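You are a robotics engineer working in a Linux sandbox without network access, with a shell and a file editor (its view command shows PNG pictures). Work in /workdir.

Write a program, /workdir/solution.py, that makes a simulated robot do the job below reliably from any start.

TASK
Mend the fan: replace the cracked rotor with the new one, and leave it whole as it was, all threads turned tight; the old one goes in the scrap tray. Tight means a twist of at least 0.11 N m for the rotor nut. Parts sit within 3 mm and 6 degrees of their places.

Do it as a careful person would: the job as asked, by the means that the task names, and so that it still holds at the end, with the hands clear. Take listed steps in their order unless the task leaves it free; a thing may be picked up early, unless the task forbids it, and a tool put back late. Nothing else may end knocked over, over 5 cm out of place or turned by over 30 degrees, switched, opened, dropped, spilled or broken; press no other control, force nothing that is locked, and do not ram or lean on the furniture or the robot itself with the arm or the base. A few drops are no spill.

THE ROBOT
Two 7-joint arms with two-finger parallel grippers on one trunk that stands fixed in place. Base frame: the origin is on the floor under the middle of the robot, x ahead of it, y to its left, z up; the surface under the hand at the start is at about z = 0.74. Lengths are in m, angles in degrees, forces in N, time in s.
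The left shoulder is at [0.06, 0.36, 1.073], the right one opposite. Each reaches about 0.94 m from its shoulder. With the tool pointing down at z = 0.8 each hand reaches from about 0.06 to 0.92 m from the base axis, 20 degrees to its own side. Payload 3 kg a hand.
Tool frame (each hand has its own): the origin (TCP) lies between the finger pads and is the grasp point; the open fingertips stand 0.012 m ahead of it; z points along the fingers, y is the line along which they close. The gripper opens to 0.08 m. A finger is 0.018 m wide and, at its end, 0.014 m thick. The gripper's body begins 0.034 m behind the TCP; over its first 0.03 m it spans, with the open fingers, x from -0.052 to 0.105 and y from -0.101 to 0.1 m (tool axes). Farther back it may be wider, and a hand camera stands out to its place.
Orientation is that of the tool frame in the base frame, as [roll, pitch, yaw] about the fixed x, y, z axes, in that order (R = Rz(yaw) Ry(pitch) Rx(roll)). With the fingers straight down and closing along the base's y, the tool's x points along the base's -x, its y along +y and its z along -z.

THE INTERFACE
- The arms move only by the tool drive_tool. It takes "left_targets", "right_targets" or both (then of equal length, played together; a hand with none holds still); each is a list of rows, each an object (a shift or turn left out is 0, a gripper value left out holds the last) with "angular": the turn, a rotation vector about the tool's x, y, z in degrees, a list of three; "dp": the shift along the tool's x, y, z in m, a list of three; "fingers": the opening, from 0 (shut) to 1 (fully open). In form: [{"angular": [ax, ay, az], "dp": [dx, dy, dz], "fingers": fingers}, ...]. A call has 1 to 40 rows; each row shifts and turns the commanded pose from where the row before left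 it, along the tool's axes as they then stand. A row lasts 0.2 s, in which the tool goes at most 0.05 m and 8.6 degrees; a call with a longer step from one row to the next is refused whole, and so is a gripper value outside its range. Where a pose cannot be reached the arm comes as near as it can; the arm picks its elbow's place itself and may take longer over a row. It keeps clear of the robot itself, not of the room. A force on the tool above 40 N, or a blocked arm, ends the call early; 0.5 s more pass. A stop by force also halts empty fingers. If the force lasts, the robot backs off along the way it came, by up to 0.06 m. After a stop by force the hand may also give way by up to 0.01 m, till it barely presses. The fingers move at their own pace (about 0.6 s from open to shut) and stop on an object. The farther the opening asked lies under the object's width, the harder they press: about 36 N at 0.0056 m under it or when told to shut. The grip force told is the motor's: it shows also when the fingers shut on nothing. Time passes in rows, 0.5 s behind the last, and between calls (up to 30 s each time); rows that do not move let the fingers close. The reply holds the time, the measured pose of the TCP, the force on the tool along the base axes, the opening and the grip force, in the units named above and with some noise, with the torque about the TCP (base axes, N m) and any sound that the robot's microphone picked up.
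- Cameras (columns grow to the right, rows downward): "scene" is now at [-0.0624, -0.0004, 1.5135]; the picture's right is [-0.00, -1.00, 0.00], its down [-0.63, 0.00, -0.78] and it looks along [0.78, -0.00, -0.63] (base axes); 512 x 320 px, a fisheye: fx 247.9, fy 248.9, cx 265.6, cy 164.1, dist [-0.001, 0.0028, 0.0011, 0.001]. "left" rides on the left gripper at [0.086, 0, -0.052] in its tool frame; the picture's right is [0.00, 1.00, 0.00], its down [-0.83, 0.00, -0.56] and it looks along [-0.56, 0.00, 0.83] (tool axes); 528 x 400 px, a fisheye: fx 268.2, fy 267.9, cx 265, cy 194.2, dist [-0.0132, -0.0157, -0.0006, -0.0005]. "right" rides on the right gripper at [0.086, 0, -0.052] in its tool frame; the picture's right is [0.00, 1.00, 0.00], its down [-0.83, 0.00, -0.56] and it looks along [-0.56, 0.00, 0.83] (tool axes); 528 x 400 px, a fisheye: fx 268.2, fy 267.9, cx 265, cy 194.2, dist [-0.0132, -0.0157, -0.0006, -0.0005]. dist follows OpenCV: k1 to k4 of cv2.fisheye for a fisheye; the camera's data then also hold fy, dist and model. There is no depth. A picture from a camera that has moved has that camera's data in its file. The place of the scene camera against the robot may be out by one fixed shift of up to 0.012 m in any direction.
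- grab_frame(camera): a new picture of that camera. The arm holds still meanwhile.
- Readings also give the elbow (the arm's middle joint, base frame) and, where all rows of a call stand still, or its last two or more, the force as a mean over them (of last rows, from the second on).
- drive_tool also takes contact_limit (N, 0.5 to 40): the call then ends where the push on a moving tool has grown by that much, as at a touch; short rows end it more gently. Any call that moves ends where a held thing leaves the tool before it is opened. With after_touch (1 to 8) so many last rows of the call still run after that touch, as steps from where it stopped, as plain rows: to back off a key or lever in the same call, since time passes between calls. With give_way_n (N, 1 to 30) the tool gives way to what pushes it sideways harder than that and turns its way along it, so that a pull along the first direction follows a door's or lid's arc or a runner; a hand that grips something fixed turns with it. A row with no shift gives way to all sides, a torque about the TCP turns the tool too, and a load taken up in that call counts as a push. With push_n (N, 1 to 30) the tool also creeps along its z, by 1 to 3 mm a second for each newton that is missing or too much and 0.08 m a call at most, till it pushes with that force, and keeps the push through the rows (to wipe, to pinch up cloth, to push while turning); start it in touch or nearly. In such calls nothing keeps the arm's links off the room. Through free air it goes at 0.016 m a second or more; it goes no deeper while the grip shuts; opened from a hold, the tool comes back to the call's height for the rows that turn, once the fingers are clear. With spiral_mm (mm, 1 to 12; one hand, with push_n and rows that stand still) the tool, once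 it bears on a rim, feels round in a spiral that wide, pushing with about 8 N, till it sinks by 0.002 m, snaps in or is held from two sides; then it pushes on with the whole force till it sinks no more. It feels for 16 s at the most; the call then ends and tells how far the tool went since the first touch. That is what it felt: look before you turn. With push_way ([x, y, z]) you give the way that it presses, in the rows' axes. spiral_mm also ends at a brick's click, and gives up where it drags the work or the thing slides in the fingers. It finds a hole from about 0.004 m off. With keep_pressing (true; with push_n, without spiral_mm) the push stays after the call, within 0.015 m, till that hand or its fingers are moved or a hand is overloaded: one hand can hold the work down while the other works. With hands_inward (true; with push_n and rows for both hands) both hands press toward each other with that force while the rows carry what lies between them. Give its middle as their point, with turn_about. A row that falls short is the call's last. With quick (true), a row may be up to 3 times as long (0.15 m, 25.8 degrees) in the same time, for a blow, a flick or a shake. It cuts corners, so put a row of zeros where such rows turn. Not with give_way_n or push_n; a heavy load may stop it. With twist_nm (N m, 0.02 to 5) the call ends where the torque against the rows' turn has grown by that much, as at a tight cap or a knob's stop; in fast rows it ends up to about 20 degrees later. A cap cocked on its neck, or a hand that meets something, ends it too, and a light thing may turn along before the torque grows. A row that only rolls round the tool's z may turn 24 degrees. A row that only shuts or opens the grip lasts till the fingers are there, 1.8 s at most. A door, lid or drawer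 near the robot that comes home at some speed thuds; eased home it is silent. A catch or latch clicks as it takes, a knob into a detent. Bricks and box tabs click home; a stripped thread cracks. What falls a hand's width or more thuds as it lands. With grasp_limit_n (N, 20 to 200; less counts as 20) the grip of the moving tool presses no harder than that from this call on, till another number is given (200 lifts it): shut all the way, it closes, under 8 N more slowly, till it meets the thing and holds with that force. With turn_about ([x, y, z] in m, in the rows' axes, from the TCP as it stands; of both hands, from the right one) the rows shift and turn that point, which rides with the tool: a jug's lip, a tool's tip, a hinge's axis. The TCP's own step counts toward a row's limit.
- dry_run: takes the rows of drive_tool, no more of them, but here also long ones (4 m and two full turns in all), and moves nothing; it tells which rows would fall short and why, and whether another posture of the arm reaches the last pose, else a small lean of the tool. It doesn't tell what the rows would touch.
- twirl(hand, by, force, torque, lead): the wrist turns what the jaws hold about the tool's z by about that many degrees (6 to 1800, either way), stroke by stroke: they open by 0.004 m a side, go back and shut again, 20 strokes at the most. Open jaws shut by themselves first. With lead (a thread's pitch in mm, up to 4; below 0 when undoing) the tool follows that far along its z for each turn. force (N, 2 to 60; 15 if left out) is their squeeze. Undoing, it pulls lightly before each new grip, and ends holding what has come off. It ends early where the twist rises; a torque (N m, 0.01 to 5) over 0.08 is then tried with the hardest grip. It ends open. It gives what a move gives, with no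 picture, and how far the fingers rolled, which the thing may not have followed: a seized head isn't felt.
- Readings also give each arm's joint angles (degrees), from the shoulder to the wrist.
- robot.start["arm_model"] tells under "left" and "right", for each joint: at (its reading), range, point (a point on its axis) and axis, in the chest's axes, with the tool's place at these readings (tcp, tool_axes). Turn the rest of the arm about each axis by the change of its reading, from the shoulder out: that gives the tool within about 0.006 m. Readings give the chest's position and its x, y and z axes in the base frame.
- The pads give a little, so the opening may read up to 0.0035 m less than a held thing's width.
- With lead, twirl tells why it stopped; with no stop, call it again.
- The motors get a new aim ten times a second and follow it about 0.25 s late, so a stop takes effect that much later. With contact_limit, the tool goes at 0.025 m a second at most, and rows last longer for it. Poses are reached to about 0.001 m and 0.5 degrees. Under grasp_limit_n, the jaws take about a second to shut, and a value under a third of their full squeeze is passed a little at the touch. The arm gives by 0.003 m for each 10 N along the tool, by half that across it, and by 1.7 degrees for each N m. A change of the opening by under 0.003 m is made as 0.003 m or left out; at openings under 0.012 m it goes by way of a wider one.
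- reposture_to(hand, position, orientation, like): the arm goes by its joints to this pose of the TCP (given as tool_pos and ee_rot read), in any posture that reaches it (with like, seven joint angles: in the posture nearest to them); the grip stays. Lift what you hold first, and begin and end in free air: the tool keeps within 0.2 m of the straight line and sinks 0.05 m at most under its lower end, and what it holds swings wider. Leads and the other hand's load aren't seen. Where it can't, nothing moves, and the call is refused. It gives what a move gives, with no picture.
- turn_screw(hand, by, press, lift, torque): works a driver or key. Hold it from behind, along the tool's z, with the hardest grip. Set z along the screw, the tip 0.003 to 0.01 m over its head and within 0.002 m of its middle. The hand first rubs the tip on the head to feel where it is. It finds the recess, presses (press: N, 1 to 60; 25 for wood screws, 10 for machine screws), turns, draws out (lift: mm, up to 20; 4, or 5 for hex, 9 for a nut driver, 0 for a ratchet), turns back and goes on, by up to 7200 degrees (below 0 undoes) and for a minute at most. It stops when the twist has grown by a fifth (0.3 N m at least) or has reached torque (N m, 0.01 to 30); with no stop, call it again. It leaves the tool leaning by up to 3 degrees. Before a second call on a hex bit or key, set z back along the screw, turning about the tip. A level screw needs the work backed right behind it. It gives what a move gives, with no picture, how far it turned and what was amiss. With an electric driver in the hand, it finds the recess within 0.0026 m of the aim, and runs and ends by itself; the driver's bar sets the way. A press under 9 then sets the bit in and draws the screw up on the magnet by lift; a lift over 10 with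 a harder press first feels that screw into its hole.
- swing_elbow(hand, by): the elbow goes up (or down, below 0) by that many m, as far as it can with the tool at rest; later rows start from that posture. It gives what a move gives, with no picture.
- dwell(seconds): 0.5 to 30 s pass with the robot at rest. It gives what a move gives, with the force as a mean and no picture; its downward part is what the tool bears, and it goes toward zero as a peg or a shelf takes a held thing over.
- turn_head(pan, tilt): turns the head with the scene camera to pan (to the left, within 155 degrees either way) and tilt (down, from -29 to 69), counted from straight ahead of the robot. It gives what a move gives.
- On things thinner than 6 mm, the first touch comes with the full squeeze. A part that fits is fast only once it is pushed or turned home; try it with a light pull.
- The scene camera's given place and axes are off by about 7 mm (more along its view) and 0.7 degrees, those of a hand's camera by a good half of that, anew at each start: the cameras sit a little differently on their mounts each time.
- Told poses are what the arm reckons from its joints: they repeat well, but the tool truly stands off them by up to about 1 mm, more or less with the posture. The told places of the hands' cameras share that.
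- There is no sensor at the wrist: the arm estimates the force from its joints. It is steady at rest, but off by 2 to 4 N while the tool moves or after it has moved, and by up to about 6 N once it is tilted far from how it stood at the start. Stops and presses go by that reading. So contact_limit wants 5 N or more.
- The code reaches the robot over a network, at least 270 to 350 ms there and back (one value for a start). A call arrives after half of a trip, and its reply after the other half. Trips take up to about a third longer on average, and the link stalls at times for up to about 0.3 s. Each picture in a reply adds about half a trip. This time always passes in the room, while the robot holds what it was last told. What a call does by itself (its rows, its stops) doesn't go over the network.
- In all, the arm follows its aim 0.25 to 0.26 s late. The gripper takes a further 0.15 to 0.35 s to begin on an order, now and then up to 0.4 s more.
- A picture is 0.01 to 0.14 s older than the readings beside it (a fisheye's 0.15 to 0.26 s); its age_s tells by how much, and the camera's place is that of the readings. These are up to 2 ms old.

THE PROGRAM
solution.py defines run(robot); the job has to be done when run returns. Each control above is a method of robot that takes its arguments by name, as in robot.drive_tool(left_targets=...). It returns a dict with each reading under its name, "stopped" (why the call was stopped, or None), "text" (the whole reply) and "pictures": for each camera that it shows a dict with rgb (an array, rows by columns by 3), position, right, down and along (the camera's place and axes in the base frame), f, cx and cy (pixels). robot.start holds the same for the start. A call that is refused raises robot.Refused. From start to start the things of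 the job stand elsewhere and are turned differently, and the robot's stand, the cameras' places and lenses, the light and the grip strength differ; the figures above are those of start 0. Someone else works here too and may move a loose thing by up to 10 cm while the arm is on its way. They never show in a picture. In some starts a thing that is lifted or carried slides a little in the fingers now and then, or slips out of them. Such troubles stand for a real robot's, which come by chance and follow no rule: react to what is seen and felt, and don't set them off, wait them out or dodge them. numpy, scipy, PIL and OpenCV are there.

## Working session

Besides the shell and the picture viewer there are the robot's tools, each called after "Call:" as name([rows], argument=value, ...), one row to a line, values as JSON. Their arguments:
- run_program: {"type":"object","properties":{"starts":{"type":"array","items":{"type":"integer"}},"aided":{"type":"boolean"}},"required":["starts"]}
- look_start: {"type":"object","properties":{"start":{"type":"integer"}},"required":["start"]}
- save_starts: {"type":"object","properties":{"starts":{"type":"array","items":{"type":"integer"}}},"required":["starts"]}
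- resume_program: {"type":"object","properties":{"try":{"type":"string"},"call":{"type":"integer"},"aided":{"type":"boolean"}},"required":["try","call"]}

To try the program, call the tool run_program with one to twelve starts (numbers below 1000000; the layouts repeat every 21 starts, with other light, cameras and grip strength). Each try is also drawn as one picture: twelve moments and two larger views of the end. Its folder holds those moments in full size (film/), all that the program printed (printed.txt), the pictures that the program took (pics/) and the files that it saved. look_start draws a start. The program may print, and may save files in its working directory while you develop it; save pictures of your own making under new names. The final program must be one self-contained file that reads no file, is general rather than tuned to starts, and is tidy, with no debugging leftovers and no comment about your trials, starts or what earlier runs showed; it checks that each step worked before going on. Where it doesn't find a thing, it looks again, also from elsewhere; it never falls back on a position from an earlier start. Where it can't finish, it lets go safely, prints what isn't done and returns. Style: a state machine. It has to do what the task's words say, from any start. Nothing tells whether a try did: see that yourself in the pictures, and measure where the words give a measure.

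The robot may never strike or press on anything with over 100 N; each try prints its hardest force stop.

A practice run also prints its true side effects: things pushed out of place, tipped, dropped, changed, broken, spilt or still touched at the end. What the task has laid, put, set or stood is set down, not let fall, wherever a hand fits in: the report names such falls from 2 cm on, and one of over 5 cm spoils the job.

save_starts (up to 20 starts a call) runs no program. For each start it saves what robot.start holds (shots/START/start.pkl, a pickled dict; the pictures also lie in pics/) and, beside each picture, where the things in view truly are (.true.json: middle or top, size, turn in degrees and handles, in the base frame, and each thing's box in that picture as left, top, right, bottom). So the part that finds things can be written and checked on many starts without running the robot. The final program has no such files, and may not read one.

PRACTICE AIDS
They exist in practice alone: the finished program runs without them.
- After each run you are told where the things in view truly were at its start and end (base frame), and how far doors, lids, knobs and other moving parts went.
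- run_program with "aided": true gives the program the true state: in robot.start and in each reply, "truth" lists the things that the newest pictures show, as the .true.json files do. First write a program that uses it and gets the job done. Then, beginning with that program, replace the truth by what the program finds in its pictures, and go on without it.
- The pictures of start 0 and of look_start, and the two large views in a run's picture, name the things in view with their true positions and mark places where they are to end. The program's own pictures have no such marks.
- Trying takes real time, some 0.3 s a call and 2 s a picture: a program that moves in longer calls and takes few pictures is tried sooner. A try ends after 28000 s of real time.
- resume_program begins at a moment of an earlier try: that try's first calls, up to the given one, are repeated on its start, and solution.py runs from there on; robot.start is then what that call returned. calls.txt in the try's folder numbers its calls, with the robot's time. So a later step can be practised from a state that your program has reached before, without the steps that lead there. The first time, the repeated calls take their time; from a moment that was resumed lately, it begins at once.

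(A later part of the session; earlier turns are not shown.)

```bash
cd /workdir; cat src/c_vision.py
```

```text
# ---------------------------------------------------------------- vision

def ramp(value, low, high):
    return np.clip((value - low) / (high - low), 0, 1)


# How well a pixel fits a colour, from the logarithms of its red and its blue over its green.
TINTS = {
    'red': lambda r, b: ramp(r, 0.33, 0.6),
    'green': lambda r, b: ramp(-r, 0.08, 0.25) * ramp(-b, -0.15, -0.03),
    'blue': lambda r, b: ramp(b, 0.06, 0.22),
    'ochre': lambda r, b: ramp(-b - r, 0.08, 0.24) * ramp(r, 0.0, 0.08),
    'cream': lambda r, b: ramp(-r, -0.15, -0.09) * ramp(r, -0.16, -0.08) * (0.2 + 0.8 * ramp(r - b, 0.01, 0.08)),
    'grey': lambda r, b: ramp(b - r, -0.26, -0.1) * ramp(r, -0.22, -0.12),
    'wood': lambda r, b: ramp(r, 0.06, 0.12) * ramp(-r, -0.5, -0.4) * ramp(b + r, -0.2, -0.12) * ramp(-b, 0.02, 0.08),
}
EDGE_COLOURS = np.array([[0.2, 0.35, 0.1], [1.0, -1.0, 0.0], [0.4, 0.4, -0.8]], np.float32)


def sample(image, uv):
    uv = np.asarray(uv, np.float32)
    return cv2.remap(image, uv[..., 0], uv[..., 1], cv2.INTER_LINEAR)


class View:
    """A hand camera's picture, with the place it was taken from."""

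    def __init__(self, picture, tool, opening, mount):
        self.picture, self.tool = picture, tool
        axes = np.column_stack([picture[key] for key in ('right', 'down', 'along')])
        self.told = Pose(picture['position'], Rotation.from_matrix(axes).as_matrix())
        self.camera, self.calibrated = self.told @ (mount or Pose()), mount is not None
        rgb = np.asarray(picture['rgb'], np.float32)
        height, width = rgb.shape[:2]
        housing = rgb[-16:, np.r_[width // 5:width * 3 // 10, width * 7 // 10:width * 4 // 5]]
        white = np.median(housing.reshape(-1, 3), axis=0) + 1
        rgb = rgb * (white[1] / white)
        self.colours = rgb @ EDGE_COLOURS.T
        logs = np.log(cv2.GaussianBlur(rgb, (0, 0), 0.8) + 4)
        self.chroma = logs[..., 0] - logs[..., 1], logs[..., 2] - logs[..., 1]
        self.tints = {}
        self.clear = self.unhidden(height, width, opening)

    def unhidden(self, height, width, opening):
        """1 where neither the lens barrel nor the gripper hides the scene."""
        mask = np.zeros((height, width), np.float32)
        cv2.circle(mask, (round(self.picture['cx']), round(self.picture['cy'])), round(self.picture['f']), 1, -1)
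        edge = self.project(self.tool([(0.034, y, -0.031) for y in np.linspace(-0.1, 0.1, 15)]))
        cv2.fillPoly(mask, [np.vstack([edge, [(width, height), (0, height)]]).astype(np.int32)], 0)
        for side in (-1, 1):
            for section in zip(FINGER[:-1], FINGER[1:]):
                corners = [(x, side * (opening / 2 + y), z)
                           for z, inner, outer in section for y in (inner, outer) for x in (-0.0105, 0.0105)]
                cv2.fillConvexPoly(mask, cv2.convexHull(self.project(self.tool(corners)).astype(np.int32)), 0)
        return mask

    def in_tool_frame(self):
        view = copy.copy(self)
        view.camera = self.tool.inverse() @ self.camera
        return view

    def tint(self, name):
        if name not in self.tints:
            self.tints[name] = TINTS[name](*self.chroma).astype(np.float32)
        return self.tints[name]

    def project(self, points, camera=None):
        camera, lens = camera or self.camera, self.picture
        local = (points - camera.p) @ camera.R
        across = np.maximum(np.hypot(local[..., 0], local[..., 1]), 1e-9)
        angle = np.arctan2(across, local[..., 2])
        bent = angle * np.polyval([*lens['dist'][::-1], 1], np.minimum(angle, 1.3) ** 2)
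        return local[..., :2] * (bent / across)[..., None] * [lens['f'], lens['fy']] + [lens['cx'], lens['cy']]

    def from_above(self, tint, cells, z):
        """A tint as it lies on a level grid at height z, and where that grid is seen."""
        uv = self.project(cells + UP * z)
        seen = sample(self.clear, uv)
        return sample(self.tint(tint), uv) * seen, seen

    def outline(self, shape, pose, spacing=3.0):
        """Points along a shape's visible silhouette: in its frame, in the picture, their normals and tints."""
        loops = []
        for tint, points in shape:
            rays = unit(pose(points) - self.camera.p)
            middle = unit(rays.mean(axis=0))
            right = unit(np.cross(middle, self.camera.R[:, 1] + 1e-4))
            flat = np.column_stack([rays @ right, rays @ np.cross(middle, right)]) / (rays @ middle)[:, None]
            order = cv2.convexHull(flat.astype(np.float32), returnPoints=False)[:, 0]
            loop = points[np.append(order, order[0])]
            length = np.append(0, np.linalg.norm(np.diff(self.project(pose(loop)), axis=0), axis=1).cumsum())
            stops = np.linspace(0, length[-1], int(np.clip(length[-1] / spacing, 12, 300)), endpoint=False)
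            loop = np.column_stack([np.interp(stops, length, column) for column in loop.T])
            loops.append((tint, loop, self.project(pose(loop))))
        found = []
        for tint, loop, uv in loops:
            if tint is None:
                continue
            free = self.clear.copy()
            for other, _, cover in loops:
                if cover is not uv and (other == tint or tint == 'grey'):
                    cv2.fillPoly(free, [cover.round().astype(np.int32)], 0)
            along = unit(np.roll(uv, -1, axis=0) - np.roll(uv, 1, axis=0))
            normal = np.column_stack([along[:, 1], -along[:, 0]])
            seen = sample(free, [uv, uv + 2 * normal]).min(axis=0) > 0.99
            if seen.any():
                found.append((tint, loop[seen], uv[seen], normal[seen]))
        return found

    def edges(self, shape, pose, reach):
        """For points of the silhouette, the edge found within reach pixels and how sure it is."""
        steps = np.arange(-reach - 1.5, reach + 1.6, 0.5)
        found = [np.zeros((0, 8))]
        for tint, points, uv, normal in self.outline(shape, pose):
            line = uv[:, None] + steps[:, None] * normal[:, None]
            beside = normal[:, None, ::-1] * [1, -1]
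            inside = sum(sample(self.tint(tint), line + k * beside) for k in (-1, 0, 1)) / 3
            if reach > 3:
                slope = inside[:, :-4] - inside[:, 4:]
                sure = ramp(slope.max(axis=1), 0.15, 0.45)
            else:
                colour = sum(sample(self.colours, line + k * beside) for k in (-1, 0, 1)) / 3
                contrast = colour[:, :4].mean(axis=1) - colour[:, -4:].mean(axis=1)
                level = np.einsum('nkc,nc->nk', colour, unit(contrast))
                slope = level[:, :-4] + level[:, 1:-3] - level[:, 3:-1] - level[:, 4:]
                sure = ramp(slope.max(axis=1), 5, 20) * ramp(inside[:, :5].max(axis=1), 0.1, 0.5)
            offsets = steps[2:-2]
            peak = 1 + (slope * (1 - 0.4 * (offsets / offsets[-1]) ** 2))[:, 1:-1].argmax(axis=1)
            before, top, after = (slope[np.arange(len(uv)), peak + k] for k in (-1, 0, 1))
            sharpness = np.maximum(2 * top - before - after, 1e-6)
            shift = offsets[peak] + np.clip(0.25 * (after - before) / sharpness, -0.5, 0.5)
            found.append(np.column_stack([points, uv + shift[:, None] * normal, normal, sure]))
        return np.split(np.vstack(found), [3, 5, 7], axis=1)


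# How far a fit may shift (m) and turn (degrees) a thing, or a camera on its mount.
STANDING = np.array([0.01, 0.01, 0, 0, 0, 10])
ROUGH = np.array([0.01, 0.01, 0.005, 0, 0, 10])
GRIPPED = np.array([0.003, 0.0005, 0.0002, 0.3, 0.3, 4])
SLID = np.array([0.0004, 0.0004, 0.003, 1, 1.5, 4])
THREADED = np.array([0.0003, 0.0003, 0.004, 0, 0, 0])
MOUNT = np.array([0.004, 0.004, 0.004, 0.4, 0.4, 0.4])


def fit(views, shape, pose, slack, mount=None, reaches=(9, 6, 4, 2.5, 1.5, 1.5)):
    """Lay a shape's silhouette on the edges in the views, and correct the camera's mount too if one is given.

    Gives the pose, the share of the silhouette that lies on edges, and the mount.
    """
    scale = np.concatenate([slack, MOUNT * (mount is not None)])
    loose = np.flatnonzero(scale)
    state = np.zeros(12)

    def misses(state, edges):
        step = state * scale
        moved, seat = pose.nudged(step[:6]), mount and mount.nudged(step[6:])
        return np.concatenate([((view.project(moved(points), seat and view.told @ seat) - uv) * normal).sum(axis=1)
                               for view, (points, uv, normal, _) in zip(views, edges)])

    for reach in reaches:
        for view in views if mount else ():
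            view.camera = view.told @ mount.nudged((state * scale)[6:])
        edges = [view.edges(shape, pose.nudged((state * scale)[:6]), reach) for view in views]
        sure = np.concatenate([edge[3][:, 0] for edge in edges])
        if len(sure) < 12:
            return pose, 0.0, mount
        for _ in range(3):
            miss = misses(state, edges)
            slopes = np.column_stack([(misses(state + 0.01 * np.eye(12)[k], edges) - miss) / 0.01 for k in loose])
            weight = sure / (1 + (miss / (0.4 * reach)) ** 2) ** 2 / reach ** 2
            normal = slopes.T @ (slopes * weight[:, None]) + np.eye(len(loose))
            state[loose] -= np.linalg.solve(normal, slopes.T @ (miss * weight) + state[loose])
    step = state * scale
    match = np.mean((sure > 0.3) & (np.abs(misses(state, edges)) < 0.9))
    return pose.nudged(step[:6]), match, mount and mount.nudged(step[6:])


def grid(middle, radius, cell):
    steps = np.arange(-round(radius / cell), round(radius / cell) + 1) * cell
    x, y = np.meshgrid(middle[0] + steps, middle[1] + steps, indexing='ij')
    return np.stack([x, y, np.zeros_like(x)], axis=-1)


def guesses(view, kind, near, radius, z, cell=0.003):
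    """The likeliest upright poses at height z within radius of a point, going by the kind's marks."""
    margin = math.ceil(0.15 / cell)
    cells = grid(near, radius + margin * cell, cell)
    inner = cells[margin:-margin, margin:-margin]
    size = len(inner)
    yaws = np.arange(0, kind.period or 1, 6)
    score = np.zeros((len(yaws), size, size), np.float32)
    for tint, points, weight in kind.marks:
        image, seen = view.from_above(tint, cells, z + points[0, 2])
        image = (image + 0.4 * (1 - seen)) * (weight / len(points))
        for layer, yaw in zip(score, yaws):
            for i, j, _ in (points @ spin(yaw).T / cell).round().astype(int) + margin:
                layer += image[i:i + size, j:j + size]
    best = score.max(axis=0)
    for _ in range(5):
        i, j = np.unravel_index(best.argmax(), best.shape)
        if best[i, j] < 0.25:
            return
        yield upright(inner[i, j], z, yaws[score[:, i, j].argmax()])
        best[np.linalg.norm(inner - inner[i, j], axis=-1) < 0.02] = 0


def find(view, kind, expected, radius):
    """Poses in which things of a kind stand upright, as high as expected and within radius of it; the nearest first."""
    found, rises = [], (0,) if view.calibrated else (0, -0.012, 0.012)
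    likely = [guess for rise in rises for guess in guesses(view, kind, expected.p, radius, expected.p[2] + rise)]
    for guess in [expected, *likely]:
        for slack in (STANDING, ROUGH) if view.calibrated else (ROUGH,):
            pose, match, _ = fit([view], kind.shape, guess, slack)
            around = view.project(pose(np.vstack([points for _, points, _ in kind.marks])))
            if match > (0.5 if sample(view.clear, [around]).mean() > 0.75 else 0.75 if guess is expected else 1):
                found.append((apart(pose.p, expected.p) - 0.1 * match, pose))
                break
    return [pose for _, pose in sorted(found, key=lambda entry: entry[0])]


def find_mount(views, kind, expected):
    """Fit a standing thing and the camera's mount together, starting from where each view alone puts the thing."""
    slopes, shifts = [0.1 * np.eye(5)], [np.zeros(5)]
    for view in views:
        for pose in find(view, kind, expected, 0.05)[:1]:
            slopes.append(np.column_stack([np.eye(3)[:, :2], -view.told.R]))
            shifts.append(pose.p - expected.p)
    x, y, *offset = np.linalg.lstsq(np.vstack(slopes), np.concatenate(shifts), rcond=None)[0]
    pose, mount = expected + (x, y, 0), Pose(offset)
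    for _ in range(2):
        pose, match, mount = fit(views, kind.shape, pose, STANDING, mount)
    return pose, match, mount


def tumbled_guesses(views, kind, near, radius, cell=0.004):
    """The likeliest poses, at any height and turned any way, within radius of a point; the best first."""
    cells, heights = grid(near, radius + kind.radius, cell), np.arange(TABLE - 0.02, TABLE + 0.24, cell)
    volumes = {}
    for tint in {tint for tint, _, _ in kind.marks}:
        total, seen = sum(np.stack([view.from_above(tint, cells, z) for z in heights], axis=-1) for view in views)
        volumes[tint] = total / np.maximum(seen, len(views) - 1)
    corner, last = cells[0, 0] + UP * heights[0], np.array(total.shape) - 1
    hull, marks = kind.hull[::4], kind.marks
    if kind.small:
        middle = hull.mean(axis=0)
        marks = [(marks[0][0], middle + (hull - middle) * scale, weight) for scale, weight in ((0.75, 1), (1.5, -1))]

    def merit(p, R):
        score = -50 * np.maximum(TABLE - 0.003 - p[:, 2] - (R[:, 2] @ hull.T).min(axis=1), 0)
        for tint, points, weight in marks:
            index = np.clip((p[:, None] + points @ R.swapaxes(1, 2) - corner) / cell + 0.5, 0, last).astype(int)
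            score += weight * volumes[tint][tuple(index.T)].mean(axis=0)
        return score

    random = np.random.default_rng(0)
    tint, points, _ = marks[0]
    odds = volumes[tint].astype(float).ravel() ** 6 + 1e-12
    voxels = np.column_stack(np.unravel_index(random.choice(len(odds), 150000, p=odds / odds.sum()), total.shape))
    R = Rotation.random(len(voxels), random).as_matrix()
    p = corner + voxels * cell - np.einsum('nij,nj->ni', R, random.choice(points, len(R)))
    for count, shift in [(4000, 0.006)] * 12 + [(1500, 0.002)] * 12:
        score = merit(p, R)
        keep = score.argsort()[::-1][:count]
        p, R, score = p[keep], R[keep], score[keep]
        trial = (p + random.normal(0, shift, p.shape),
                 Rotation.from_rotvec(random.normal(0, 20 * shift, p.shape)).as_matrix() @ R)
        better = merit(*trial) > score
        p[better], R[better] = trial[0][better], trial[1][better]
    middles = p + R @ points.mean(axis=0)
    for _ in range(30):
        best = score.argmax()
        if score[best] < 0.15:
            return
        yield Pose(p[best], R[best])
        close = np.linalg.norm(middles - middles[best], axis=1) < 0.02
        score[close] -= np.where(R[close, :, 2] @ R[best, :, 2] > 0.8, 1, 0.02)


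def bore_down(views, kind, pose):
    """A small part's pose, turned end over end if the dark bore shows at its top or is missing from its underside."""
    evidence = 0.0
    for view, (z, facing) in itertools.product(views, ((0, -1), (kind.height, 1))):
        square_on = facing * unit(view.camera.p - pose(UP * z)) @ pose.R[:, 2]
        bore, wall = (np.median(sample(view.colours, [view.project(pose(ring(radius, z)))])[..., 0])
                      for radius in (0.0015, 0.0055))
        evidence += facing * ramp(square_on, 0.2, 0.6) * (1 - 2 * ramp((wall + 2) / (bore + 2), 1.12, 1.36))
    return pose if evidence >= 0 else pose @ Pose(UP * kind.height, rotation([180, 0, 0]))


def find_tumbled(views, kind, near, radius):
    """Poses in which things of a kind lie any way up within radius of a point, seen from all round; the best first."""
    found, slack = [], np.repeat([0.004, 0.3 / kind.radius], 3)
    for guess in tumbled_guesses(views, kind, near, radius):
        pose, match, _ = fit(views, kind.shape, guess, slack, reaches=(12, 9, 6, 4, 4, 2.5, 1.5, 1.5))
        if kind.small and match > 0.2:
            pose, match, _ = fit(views, kind.shape, bore_down(views, kind, pose), slack)
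            pose = bore_down(views, kind, pose)
        if match > 0.45:
            found.append((match, pose))
    return [pose for _, pose in sorted(found, key=lambda entry: -entry[0])]
```

```bash
cd /workdir; d=runs/030_start138; ls $d; cat $d/printed.txt; wc -l $d/calls.txt; grep -n grab_frame $d/calls.txt | cut -c1-100 | head -100; ls $d/pics | head -100
```

```text
calls.txt
film
film.png
pics
printed.txt
solution.py
While trying to take the cracked rotor off: the cracked rotor is not to be seen.
While trying to take the cracked rotor off: the cracked rotor is lost.
While trying to take the cracked rotor off: the cracked rotor is lost.
While trying to take the cracked rotor off: the cracked rotor is lost.
While trying to take the cracked rotor off: the cracked rotor is lost.
While trying to take the cracked rotor off: the cracked rotor is lost.
While trying to take the cracked rotor off: the cracked rotor is lost.
While trying to take the cracked rotor off: the cracked rotor is lost.
Not done: take the cracked rotor off; put the new rotor on; turn the nut on tight; put the guard back; press the clips home; lay the cracked rotor in the scrap tray.
854 runs/030_start138/calls.txt
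1:1 0.2 s grab_frame
2:2 0.8 s grab_frame
5:5 8.8 s grab_frame
7:7 13.5 s grab_frame
9:9 17.9 s grab_frame
11:11 22.4 s grab_frame
13:13 26.9 s grab_frame
16:16 40.6 s grab_frame
18:18 43.0 s grab_frame
20:20 47.6 s grab_frame
22:22 52.1 s grab_frame
24:24 56.5 s grab_frame
26:26 61.0 s grab_frame
28:28 69.2 s grab_frame
30:30 76.1 s grab_frame
34:34 82.6 s grab_frame
37:37 92.0 s grab_frame
44:44 108.4 s grab_frame
59:59 155.2 s grab_frame
65:65 167.4 s grab_frame
81:81 216.6 s grab_frame
87:87 229.2 s grab_frame
101:101 274.6 s grab_frame
107:107 287.2 s grab_frame
109:109 291.0 s grab_frame
113:113 297.5 s grab_frame
116:116 308.0 s grab_frame
122:122 321.5 s grab_frame
125:125 326.2 s grab_frame
129:129 336.4 s grab_frame
133:133 410.6 s grab_frame
137:137 482.4 s grab_frame
142:142 532.1 s grab_frame
148:148 544.2 s grab_frame
150:150 547.7 s grab_frame
152:152 551.6 s grab_frame
154:154 556.0 s grab_frame
156:156 559.5 s grab_frame
158:158 564.2 s grab_frame
160:160 568.6 s grab_frame
162:162 573.1 s grab_frame
164:164 577.6 s grab_frame
167:167 592.7 s grab_frame
169:169 597.2 s grab_frame
171:171 601.7 s grab_frame
173:173 606.3 s grab_frame
176:176 622.5 s grab_frame
178:178 628.4 s grab_frame
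180:180 634.3 s grab_frame
182:182 639.7 s grab_frame
184:184 652.8 s grab_frame
186:186 657.4 s grab_frame
188:188 661.9 s grab_frame
190:190 666.4 s grab_frame
192:192 679.7 s grab_frame
194:194 684.2 s grab_frame
196:196 688.6 s grab_frame
198:198 693.1 s grab_frame
200:200 706.6 s grab_frame
202:202 711.0 s grab_frame
204:204 715.4 s grab_frame
206:206 719.9 s grab_frame
208:208 733.0 s grab_frame
210:210 738.8 s grab_frame
212:212 744.8 s grab_frame
214:214 750.3 s grab_frame
217:217 765.2 s grab_frame
219:219 769.7 s grab_frame
221:221 774.2 s grab_frame
223:223 778.7 s grab_frame
225:225 791.2 s grab_frame
227:227 795.6 s grab_frame
229:229 800.2 s grab_frame
231:231 804.6 s grab_frame
234:234 819.1 s grab_frame
236:236 823.6 s grab_frame
238:238 828.0 s grab_frame
240:240 832.5 s grab_frame
243:243 846.0 s grab_frame
245:245 850.5 s grab_frame
247:247 855.0 s grab_frame
249:249 859.4 s grab_frame
252:252 872.1 s grab_frame
254:254 876.7 s grab_frame
256:256 881.2 s grab_frame
258:258 885.8 s grab_frame
261:261 901.5 s grab_frame
263:263 906.0 s grab_frame
265:265 910.5 s grab_frame
267:267 915.0 s grab_frame
270:270 931.2 s grab_frame
272:272 937.1 s grab_frame
274:274 943.0 s grab_frame
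276:276 948.5 s grab_frame
278:278 961.5 s grab_frame
280:280 966.0 s grab_frame
282:282 970.4 s grab_frame
284:284 975.0 s grab_frame
286:286 988.2 s grab_frame
288:288 992.7 s grab_frame
000_left.json
000_left.png
000_right.json
000_right.png
000_scene.json
000_scene.png
001_left.json
001_left.png
002_right.json
002_right.png
006_left.json
006_left.png
008_left.json
008_left.png
011_left.json
011_left.png
014_left.json
014_left.png
016_left.json
016_left.png
020_right.json
020_right.png
023_right.json
023_right.png
025_right.json
025_right.png
028_right.json
028_right.png
030_right.json
030_right.png
033_right.json
033_right.png
036_right.json
036_right.png
039_right.json
039_right.png
044_right.json
044_right.png
048_right.json
048_right.png
057_left.json
057_left.png
077_left.json
077_left.png
084_left.json
084_left.png
104_left.json
104_left.png
111_left.json
111_left.png
128_left.json
128_left.png
135_left.json
135_left.png
137_left.json
137_left.png
142_left.json
142_left.png
145_left.json
145_left.png
152_left.json
152_left.png
155_left.json
155_left.png
160_left.json
160_left.png
165_left.json
165_left.png
170_left.json
170_left.png
176_left.json
176_left.png
182_left.json
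182_left.png
184_left.json
184_left.png
187_left.json
187_left.png
189_left.json
189_left.png
191_left.json
191_left.png
193_left.json
193_left.png
195_left.json
195_left.png
197_left.json
197_left.png
199_left.json
199_left.png
203_right.json
203_right.png
205_right.json
205_right.png
207_right.json
207_right.png
209_right.json
209_right.png
213_left.json
213_left.png
```

```bash
cd /workdir; cat src/b_shapes.py; cat src/h_job.py
```

```text
# ---------------------------------------------------------------- the parts

def ring(radius, z, count=36):
    return np.array([polar(radius, a, z) for a in np.linspace(0, 360, count, endpoint=False)])


def lathe(*profile, count=36):
    """Points of a round body with the given (radius, height) profile."""
    return np.vstack([ring(radius, z, count) for radius, z in profile])


def square(half, z, corner=0.0):
    """Points round a square with rounded corners."""
    side = [(half, y, z) for y in np.linspace(corner - half, half - corner, 7)]
    side.append(polar((half - corner) * 2 ** 0.5 + corner, 45, z))
    return np.vstack([np.array(side) @ spin(a).T for a in (0, 90, 180, 270)])


def threefold(points):
    return [np.asarray(points) @ spin(a).T for a in (0, 120, 240)]


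@dataclass(eq=False)
class Kind:
    """What is known of a kind of thing, in a frame at the middle of its underside."""
    shape: list           # convex pieces (tint, points); a piece with no tint only hides grey ones
    marks: list           # (tint, level points, weight): where that tint is, or is not, seen from above
    bulk: list            # columns (x, y, radius, top) that a hand keeps clear of
    period: float = 0.0   # the turn after which it looks the same; 0 if round
    grip: float = 0.0     # the height of the TCP in an upright grip
    width: float = 0.0    # the opening that holds it
    ears: tuple = ()      # (point, width) of the lugs or blades by which it can be turned over

    @property
    def hull(self):
        return np.vstack([points for _, points in self.shape])

    @property
    def height(self):
        return self.hull[:, 2].max()

    @property
    def radius(self):
        return max(math.hypot(x, y) + radius for x, y, radius, _ in self.bulk)

    @property
    def small(self):
        return self.radius < 0.02

    def columns(self, pose):
        return [(*pose((x, y, 0))[:2], radius, pose.p[2] + top) for x, y, radius, top in self.bulk]


ROTOR_SEAT, GUARD_SEAT, NUT_SEAT, CLIP_SEAT, SHAFT_TOP, STUD_TOP = 0.112, 0.137, 0.140, 0.141, 0.151, 0.155
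TRAY_FLOOR = TABLE + 0.004
THREAD_PITCH_MM, TIGHT = 1.25, 0.11
STUDS = [polar(0.0988, a) for a in (180, 60, -60)]
FINGER = [(0.0135, -0.001, 0.015), (-0.012, -0.001, 0.017), (-0.034, 0.008, 0.036)]
BLADE = np.array([(16.5, -10, 3.6), (35.4, -27.7, 2.4), (47, -33.7, 3), (59.2, -31, 4.7), (69.3, -16.1, 7.3),
                  (71.1, 0, 9.7), (69.3, 16.1, 12), (59.2, 31, 14.5), (47, 33.7, 16), (35.4, 27.7, 16.3),
                  (17.3, 10.2, 15.1)]) / 1000


def rim(low, high):
    """The grey ring, with its three lugs, where the guard meets the fan."""
    return ([('grey', lathe((0.088, low), (0.088, high), count=120))]
            + [('grey', lathe((0.0119, low + 0.0005), (0.0119, high)) + stud) for stud in STUDS])


def lug_marks(z):
    return [('grey', np.vstack([ring(0.008, z, 6) + stud for stud in STUDS]), 0.5), ('grey', ring(0.102, z, 18), -0.5)]


def lug_bulk(top):
    return [(stud[0], stud[1], 0.012, top) for stud in STUDS]


def dome(z):
    return [('green', lathe((0.0209, z + 0.0332), (0.0209, z + 0.045), (0.019, z + 0.047))),
            (None, lathe((0.08, z + 0.006), (0.081, z + 0.024), (0.068, z + 0.032)))]


def dome_bulk(z):
    return [(0, 0, 0.088, z + 0.004), (0, 0, 0.082, z + 0.032), (0, 0, 0.05, z + 0.035), (0, 0, 0.021, z + 0.047)]


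def knob_marks(z):
    return [('green', ring(0.012, z + 0.043, 8), 0.6), ('green', ring(0.04, z + 0.043, 12), -0.6)]


def rotor(tint):
    blades = np.vstack(threefold([polar(r, a, 0.01) for r in (0.032, 0.048, 0.063) for a in (-26, -13, 0, 13, 26)]))
    gaps = threefold([polar(r, a, 0.01) for r in (0.045, 0.065) for a in (48, 60, 72)])
    around = np.vstack([ring(0.08, 0.01, 18), *gaps])
    return Kind([(tint, points) for points in [lathe((0.019, 0), (0.019, 0.028)), *threefold(BLADE)]],
                [(tint, blades, 1), (tint, around, -1)], [(0, 0, 0.072, 0.016), (0, 0, 0.019, 0.028)],
                period=120, grip=0.029, width=0.037,
                ears=tuple((point, 0.0655) for point in threefold((0.048, 0, 0.0095))))


OLD_ROTOR, NEW_ROTOR = rotor('ochre'), rotor('blue')
CLIP = Kind([('red', lathe((0.0079, 0), (0.0079, 0.016), (0.0063, 0.0177)))],
            [('red', ring(0.004, 0.009, 6), 1), ('red', ring(0.022, 0.009, 12), -1)],
            [(0, 0, 0.008, 0.018)], grip=0.02, width=0.015)
NUT = Kind([('cream', lathe((0.0152, 0), (0.0152, 0.0156), (0.012, 0.0192), (0.006, 0.022)))],
           [('cream', ring(0.009, 0.014, 8), 1), ('cream', ring(0.03, 0.014, 12), -1)],
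           [(0, 0, 0.015, 0.022)], grip=0.0155, width=0.029)
SHAFT = Kind([], [], [(0, 0, 0.005, SHAFT_TOP - ROTOR_SEAT)], grip=0.029, width=0.008)
GUARD = Kind(rim(0, 0.004) + dome(0), knob_marks(0) + lug_marks(0.004),
             dome_bulk(0) + lug_bulk(0.004), period=120, grip=0.0485, width=0.041,
             ears=tuple((stud * 1.04 + UP * 0.002, 0.023) for stud in STUDS))
TRAY = Kind([('grey', np.vstack([square(0.083, 0, 0.011), square(0.083, 0.025, 0.011)]))],
            [('grey', square(0.072, 0.012), 1), ('grey', square(0.1, 0.012), -1)], [(0, 0, 0.112, 0.025)], period=90)
OPEN_FAN = Kind(rim(0.131, GUARD_SEAT),
                [('grey', ring(0.085, 0.136), 0.7), ('grey', ring(0.094, 0.136), -0.5), *lug_marks(0.136)],
                [(0, 0, 0.088, 0.09), (0, 0, 0.005, SHAFT_TOP), *lug_bulk(0.152),
                 *[(x, y, 0.004, top) for x, y, top in ring(0.085, GUARD_SEAT)]], period=120)
SHUT_FAN = Kind(rim(0.131, CLIP_SEAT) + dome(GUARD_SEAT),
                [*knob_marks(GUARD_SEAT), *lug_marks(CLIP_SEAT), ('red', np.array(STUDS) + UP * 0.15, 0.6)],
                dome_bulk(GUARD_SEAT) + lug_bulk(0.16), period=120)


# ---------------------------------------------------------------- the job

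class State(Enum):
    """The steps of the job, in their order."""
    SURVEY = 'find the fan, the new rotor and the scrap tray'
    FETCH = 'bring the new rotor within reach'
    UNCLIP = 'pull the clips off'
    OPEN = 'lift the guard off'
    UNSCREW = 'take the nut off'
    REMOVE = 'take the cracked rotor off'
    MOUNT = 'put the new rotor on'
    SCREW = 'turn the nut on tight'
    CLOSE = 'put the guard back'
    CLIP = 'press the clips home'
    SCRAP = 'lay the cracked rotor in the scrap tray'
    DONE = 'done'


class Job(Rescue):
    """A state machine: each state has a method of its name, which gives the next state or raises Setback."""

    TRIES = 8

    def survey(self):
        left_view, right_view = self.left.look(), self.right.look()
        self.note_bare_table(left_view)
        self.note_bare_table(right_view)
        self.spot(left_view, self.fan, 0.5, TABLE)
        self.calibrate(self.left, self.fan)
        self.fan_home.pose = self.fan.pose
        for thing in (self.tray, self.new):
            if not self.spot(right_view, thing, 0.5, TABLE):
                self.locate(self.right, thing)
        for thing in (self.fan, self.tray, self.new):
            self.bare |= np.linalg.norm(self.cells - thing.pose.p * [1, 1, 0], axis=-1) < thing.kind.radius + 0.01
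        for part in (self.guard, self.nut, self.old, *self.clips):
            part.pose = self.place_of(part)
        self.clips.sort(key=lambda clip: -apart(clip.pose.p, SHOULDER['left']))
        return State.FETCH

    def fetch(self):
        self.locate(self.handiest(self.new) or self.left, self.new)
        self.ferry(self.new, self.left)
        self.put_fan_back()
        self.calibrate(self.right, self.new)
        return State.UNCLIP

    def unclip(self):
        for clip in filter(self.on_fan, self.clips):
            self.take_off(clip)
        return State.OPEN

    def open(self):
        if self.on_fan(self.guard):
            self.take_off(self.guard)
        return State.UNSCREW

    def centre_on_nut(self):
        """Bring the open fingers round the nut on the shaft; gives how far it stands above its seat."""
        arm, nut = self.left, self.nut
        R = attitude(outward('left', self.fan.pose.p))
        if apart(arm.aim.p, self.fan.pose.p) > 0.01:
            self.locate(arm, self.fan)
            arm.travel(Pose(self.place_of(nut).p + UP * 0.05, R), width=0.046, still=0)
        arm.move(Pose(arm.aim.p, R), still=2)
        view = arm.look()
        self.follow_fan(view)
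        place = self.place_of(nut)
        fits = [fit([view], NUT.shape, place + UP * rise, THREADED) for rise in (0, 0.004, 0.008)]
        nut.pose, match, _ = max(fits, key=lambda result: result[1])
        if match < 0.3:
            raise Setback('the nut is not on the shaft')
        arm.settle(Pose(nut.pose.p + UP * NUT.grip, R))
        return nut.pose.p[2] - place.p[2]

    def unscrew(self):
        arm = self.left
        for by, force in [(-20, 50)] + [(-1100, 20)] * 6:
            if self.on_table(self.nut):
                return State.REMOVE
            self.centre_on_nut()
            arm.twirl(by, force)
            if 'come off' in arm.stopped and arm.grips(NUT.width):
                self.nut.pose = Pose(arm.pose.p - UP * NUT.grip)
                arm.take(self.nut)
                arm.move(arm.aim + UP * 0.02, step=0.004)
                self.park(arm)
        raise Setback('the nut did not come off')

    def remove(self):
        left, right, old = self.left, self.right, self.old
        self.locate(left, old)
        if not self.on_table(old):
            old.seat = self.new.seat = Pose(old.seat.p, spin(old.pose.yaw - self.fan.pose.yaw))
            if self.grip_on(right, old, old.pose.p + polar(0.005, 45), self.tray_leans()):
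                self.lay_in_tray()
            else:
                self.obtain(left, old)
                self.park(left)
        return State.MOUNT

    def mount(self):
        arm = self.left
        self.locate(arm, self.fan)
        self.obtain(arm, self.new)
        self.thread_on(self.new, SHAFT_TOP, [self.place_of(self.new).yaw + turn for turn in (0, 120, 240)])
        arm.release()
        self.follow_fan(self.locate(arm, self.new))
        return State.MOUNT if self.on_table(self.new) else State.SCREW

    def screw(self):
        arm = self.left
        if self.on_table(self.new):
            return State.MOUNT
        if self.on_table(self.nut):
            self.locate(arm, self.fan)
            self.obtain(arm, self.nut)
            self.thread_on(self.nut, SHAFT_TOP, ALL_ROUND, short=0.0078)
            arm.twirl(720, 15)
        for _ in range(8):
            self.centre_on_nut()
            arm.twirl(1000, 15, torque=1.5 * TIGHT)
            if 'twist' in arm.stopped and self.centre_on_nut() < 0.0015 and self.tighten():
                arm.move(arm.aim + UP * 0.03, step=0.015)
                return State.CLOSE
        raise Setback('the nut did not come tight')

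    def tighten(self):
        """Turn the seated nut a little further with a hard grip; True if it holds against that."""
        arm = self.left
        self.grasp(arm, self.nut)
        idle, twists = arm.torque, []
        for _ in range(8):
            arm.move(arm.aim @ Pose(R=spin(1.7)), still=2)
            twists.append(arm.torque)
        arm.jaws(0.046)
        return np.percentile(twists, 75) - (idle + arm.torque) / 2 > 1.2 * TIGHT

    def close(self):
        arm = self.left
        if self.on_table(self.guard):
            self.locate(arm, self.fan)
            self.clear_round_fan()
            self.obtain(arm, self.guard, turns=(-60, 60))
            self.thread_on(self.guard, STUD_TOP, [self.fan.pose.yaw])
            arm.release()
        self.locate(arm, self.guard)
        if self.on_table(self.guard):
            raise Setback('the guard is not on the fan')
        self.fan.kind = SHUT_FAN
        return State.CLIP

    def clip(self):
        if self.fan.kind is OPEN_FAN:
            return State.CLOSE
        for clip in self.clips:
            if not clip.done:
                self.push_on(clip)
        self.locate(self.left, self.fan)
        self.put_fan_back()
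        return State.SCRAP

    def push_on(self, clip):
        """Set a clip on its stud and press it home."""
        arm = self.left
        self.locate(arm, self.fan)
        place = self.place_of(clip).p
        yaws = [bearing(place - self.fan.pose.p) + turn for turn in (0, -9, 9, -18, 18, 180, 171, 189, 162, 198)]
        leans = self.leans_at(arm, clip, place, yaws)
        if not leans:
            self.put_fan_back()
            raise Setback('a stud is out of reach')
        R = self.grip_on(arm, clip, place, leans, yaws).R
        arm.snapped = False
        if self.on_table(clip):
            self.obtain(arm, clip, leans)
            turn = clip.pose.yaw - bearing(-arm.pose.R[:, 0])
            self.thread_on(clip, STUD_TOP, [yaw + turn for yaw in yaws], short=0.001)
            arm.release(margin=0.011)
        self.locate(arm, clip)
        if self.on_table(clip):
            raise Setback('a clip is not on its stud')
        clip.done = arm.snapped or self.press_home(clip.pose.p, R)
        if not clip.done:
            self.pull_off(clip)
            raise Setback('a clip did not snap home')

    def press_home(self, place, R):
        """Press on a clip with the shut fingertips; True if it snapped."""
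        arm = self.left
        edge = (np.clip(-0.05 * R[2, 0], -0.007, 0.007), 0, 0.012)
        touch = Pose(place + UP * CLIP.height - R @ edge, R)
        arm.travel(touch + UP * 0.01, width=0, still=5)
        arm.bear_down(touch, 34, stride=0.004)
        arm.move(touch + UP * 0.012, step=0.004)
        return arm.snapped

    def tray_leans(self):
        return self.leans_at(self.right, self.old, self.tray.pose.p + (0.005, 0, 0))

    def lay_in_tray(self):
        arm = self.right
        self.locate(arm, self.tray)
        self.obtain(arm, self.old, self.tray_leans())
        tool = self.carrying(arm, self.tray.pose.p, TRAY_FLOOR)
        if tool is None:
            raise Setback('the scrap tray is out of reach')
        self.set_down(arm, tool)
        self.old.done = True

    def scrap(self):
        arm, old, tray = self.right, self.old, self.tray
        if not old.done:
            self.ferry(old, arm, self.tray_leans())
            self.lay_in_tray()
        old.done = self.spot(self.locate(arm, tray), old, 0.02) and apart(old.pose.p, tray.pose.p) < 0.02
        if not old.done:
            raise Setback('the cracked rotor does not lie in the tray')
        return State.DONE

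    def withdraw(self):
        """Set down whatever is held, and take both hands away."""
        for step in (self.free_hands, self.put_fan_back, lambda: self.use(self.left), lambda: self.use(self.right)):
            try:
                step()
            except self.setbacks as setback:
                print(f'While withdrawing: {setback}.')

    def run(self, state=State.SURVEY):
        tries = dict.fromkeys(State, 0)
        while state is not State.DONE and tries[state] < self.TRIES:
            tries[state] += 1
            try:
                self.free_hands()
                self.recover()
                state = getattr(self, state.name.lower())()
            except self.setbacks as setback:
                print(f'While trying to {state.value}: {setback}.')
                tries[state] += 2 * isinstance(setback, Knock)
        self.withdraw()
        steps = list(State)
        undone = [step.value for step in steps[steps.index(state):-1]]
        if undone:
            print('Not done: ' + '; '.join(undone) + '.')
        else:
            print('The fan is mended and the cracked rotor is in the tray.')


def run(robot):
    Job(robot).run()
```

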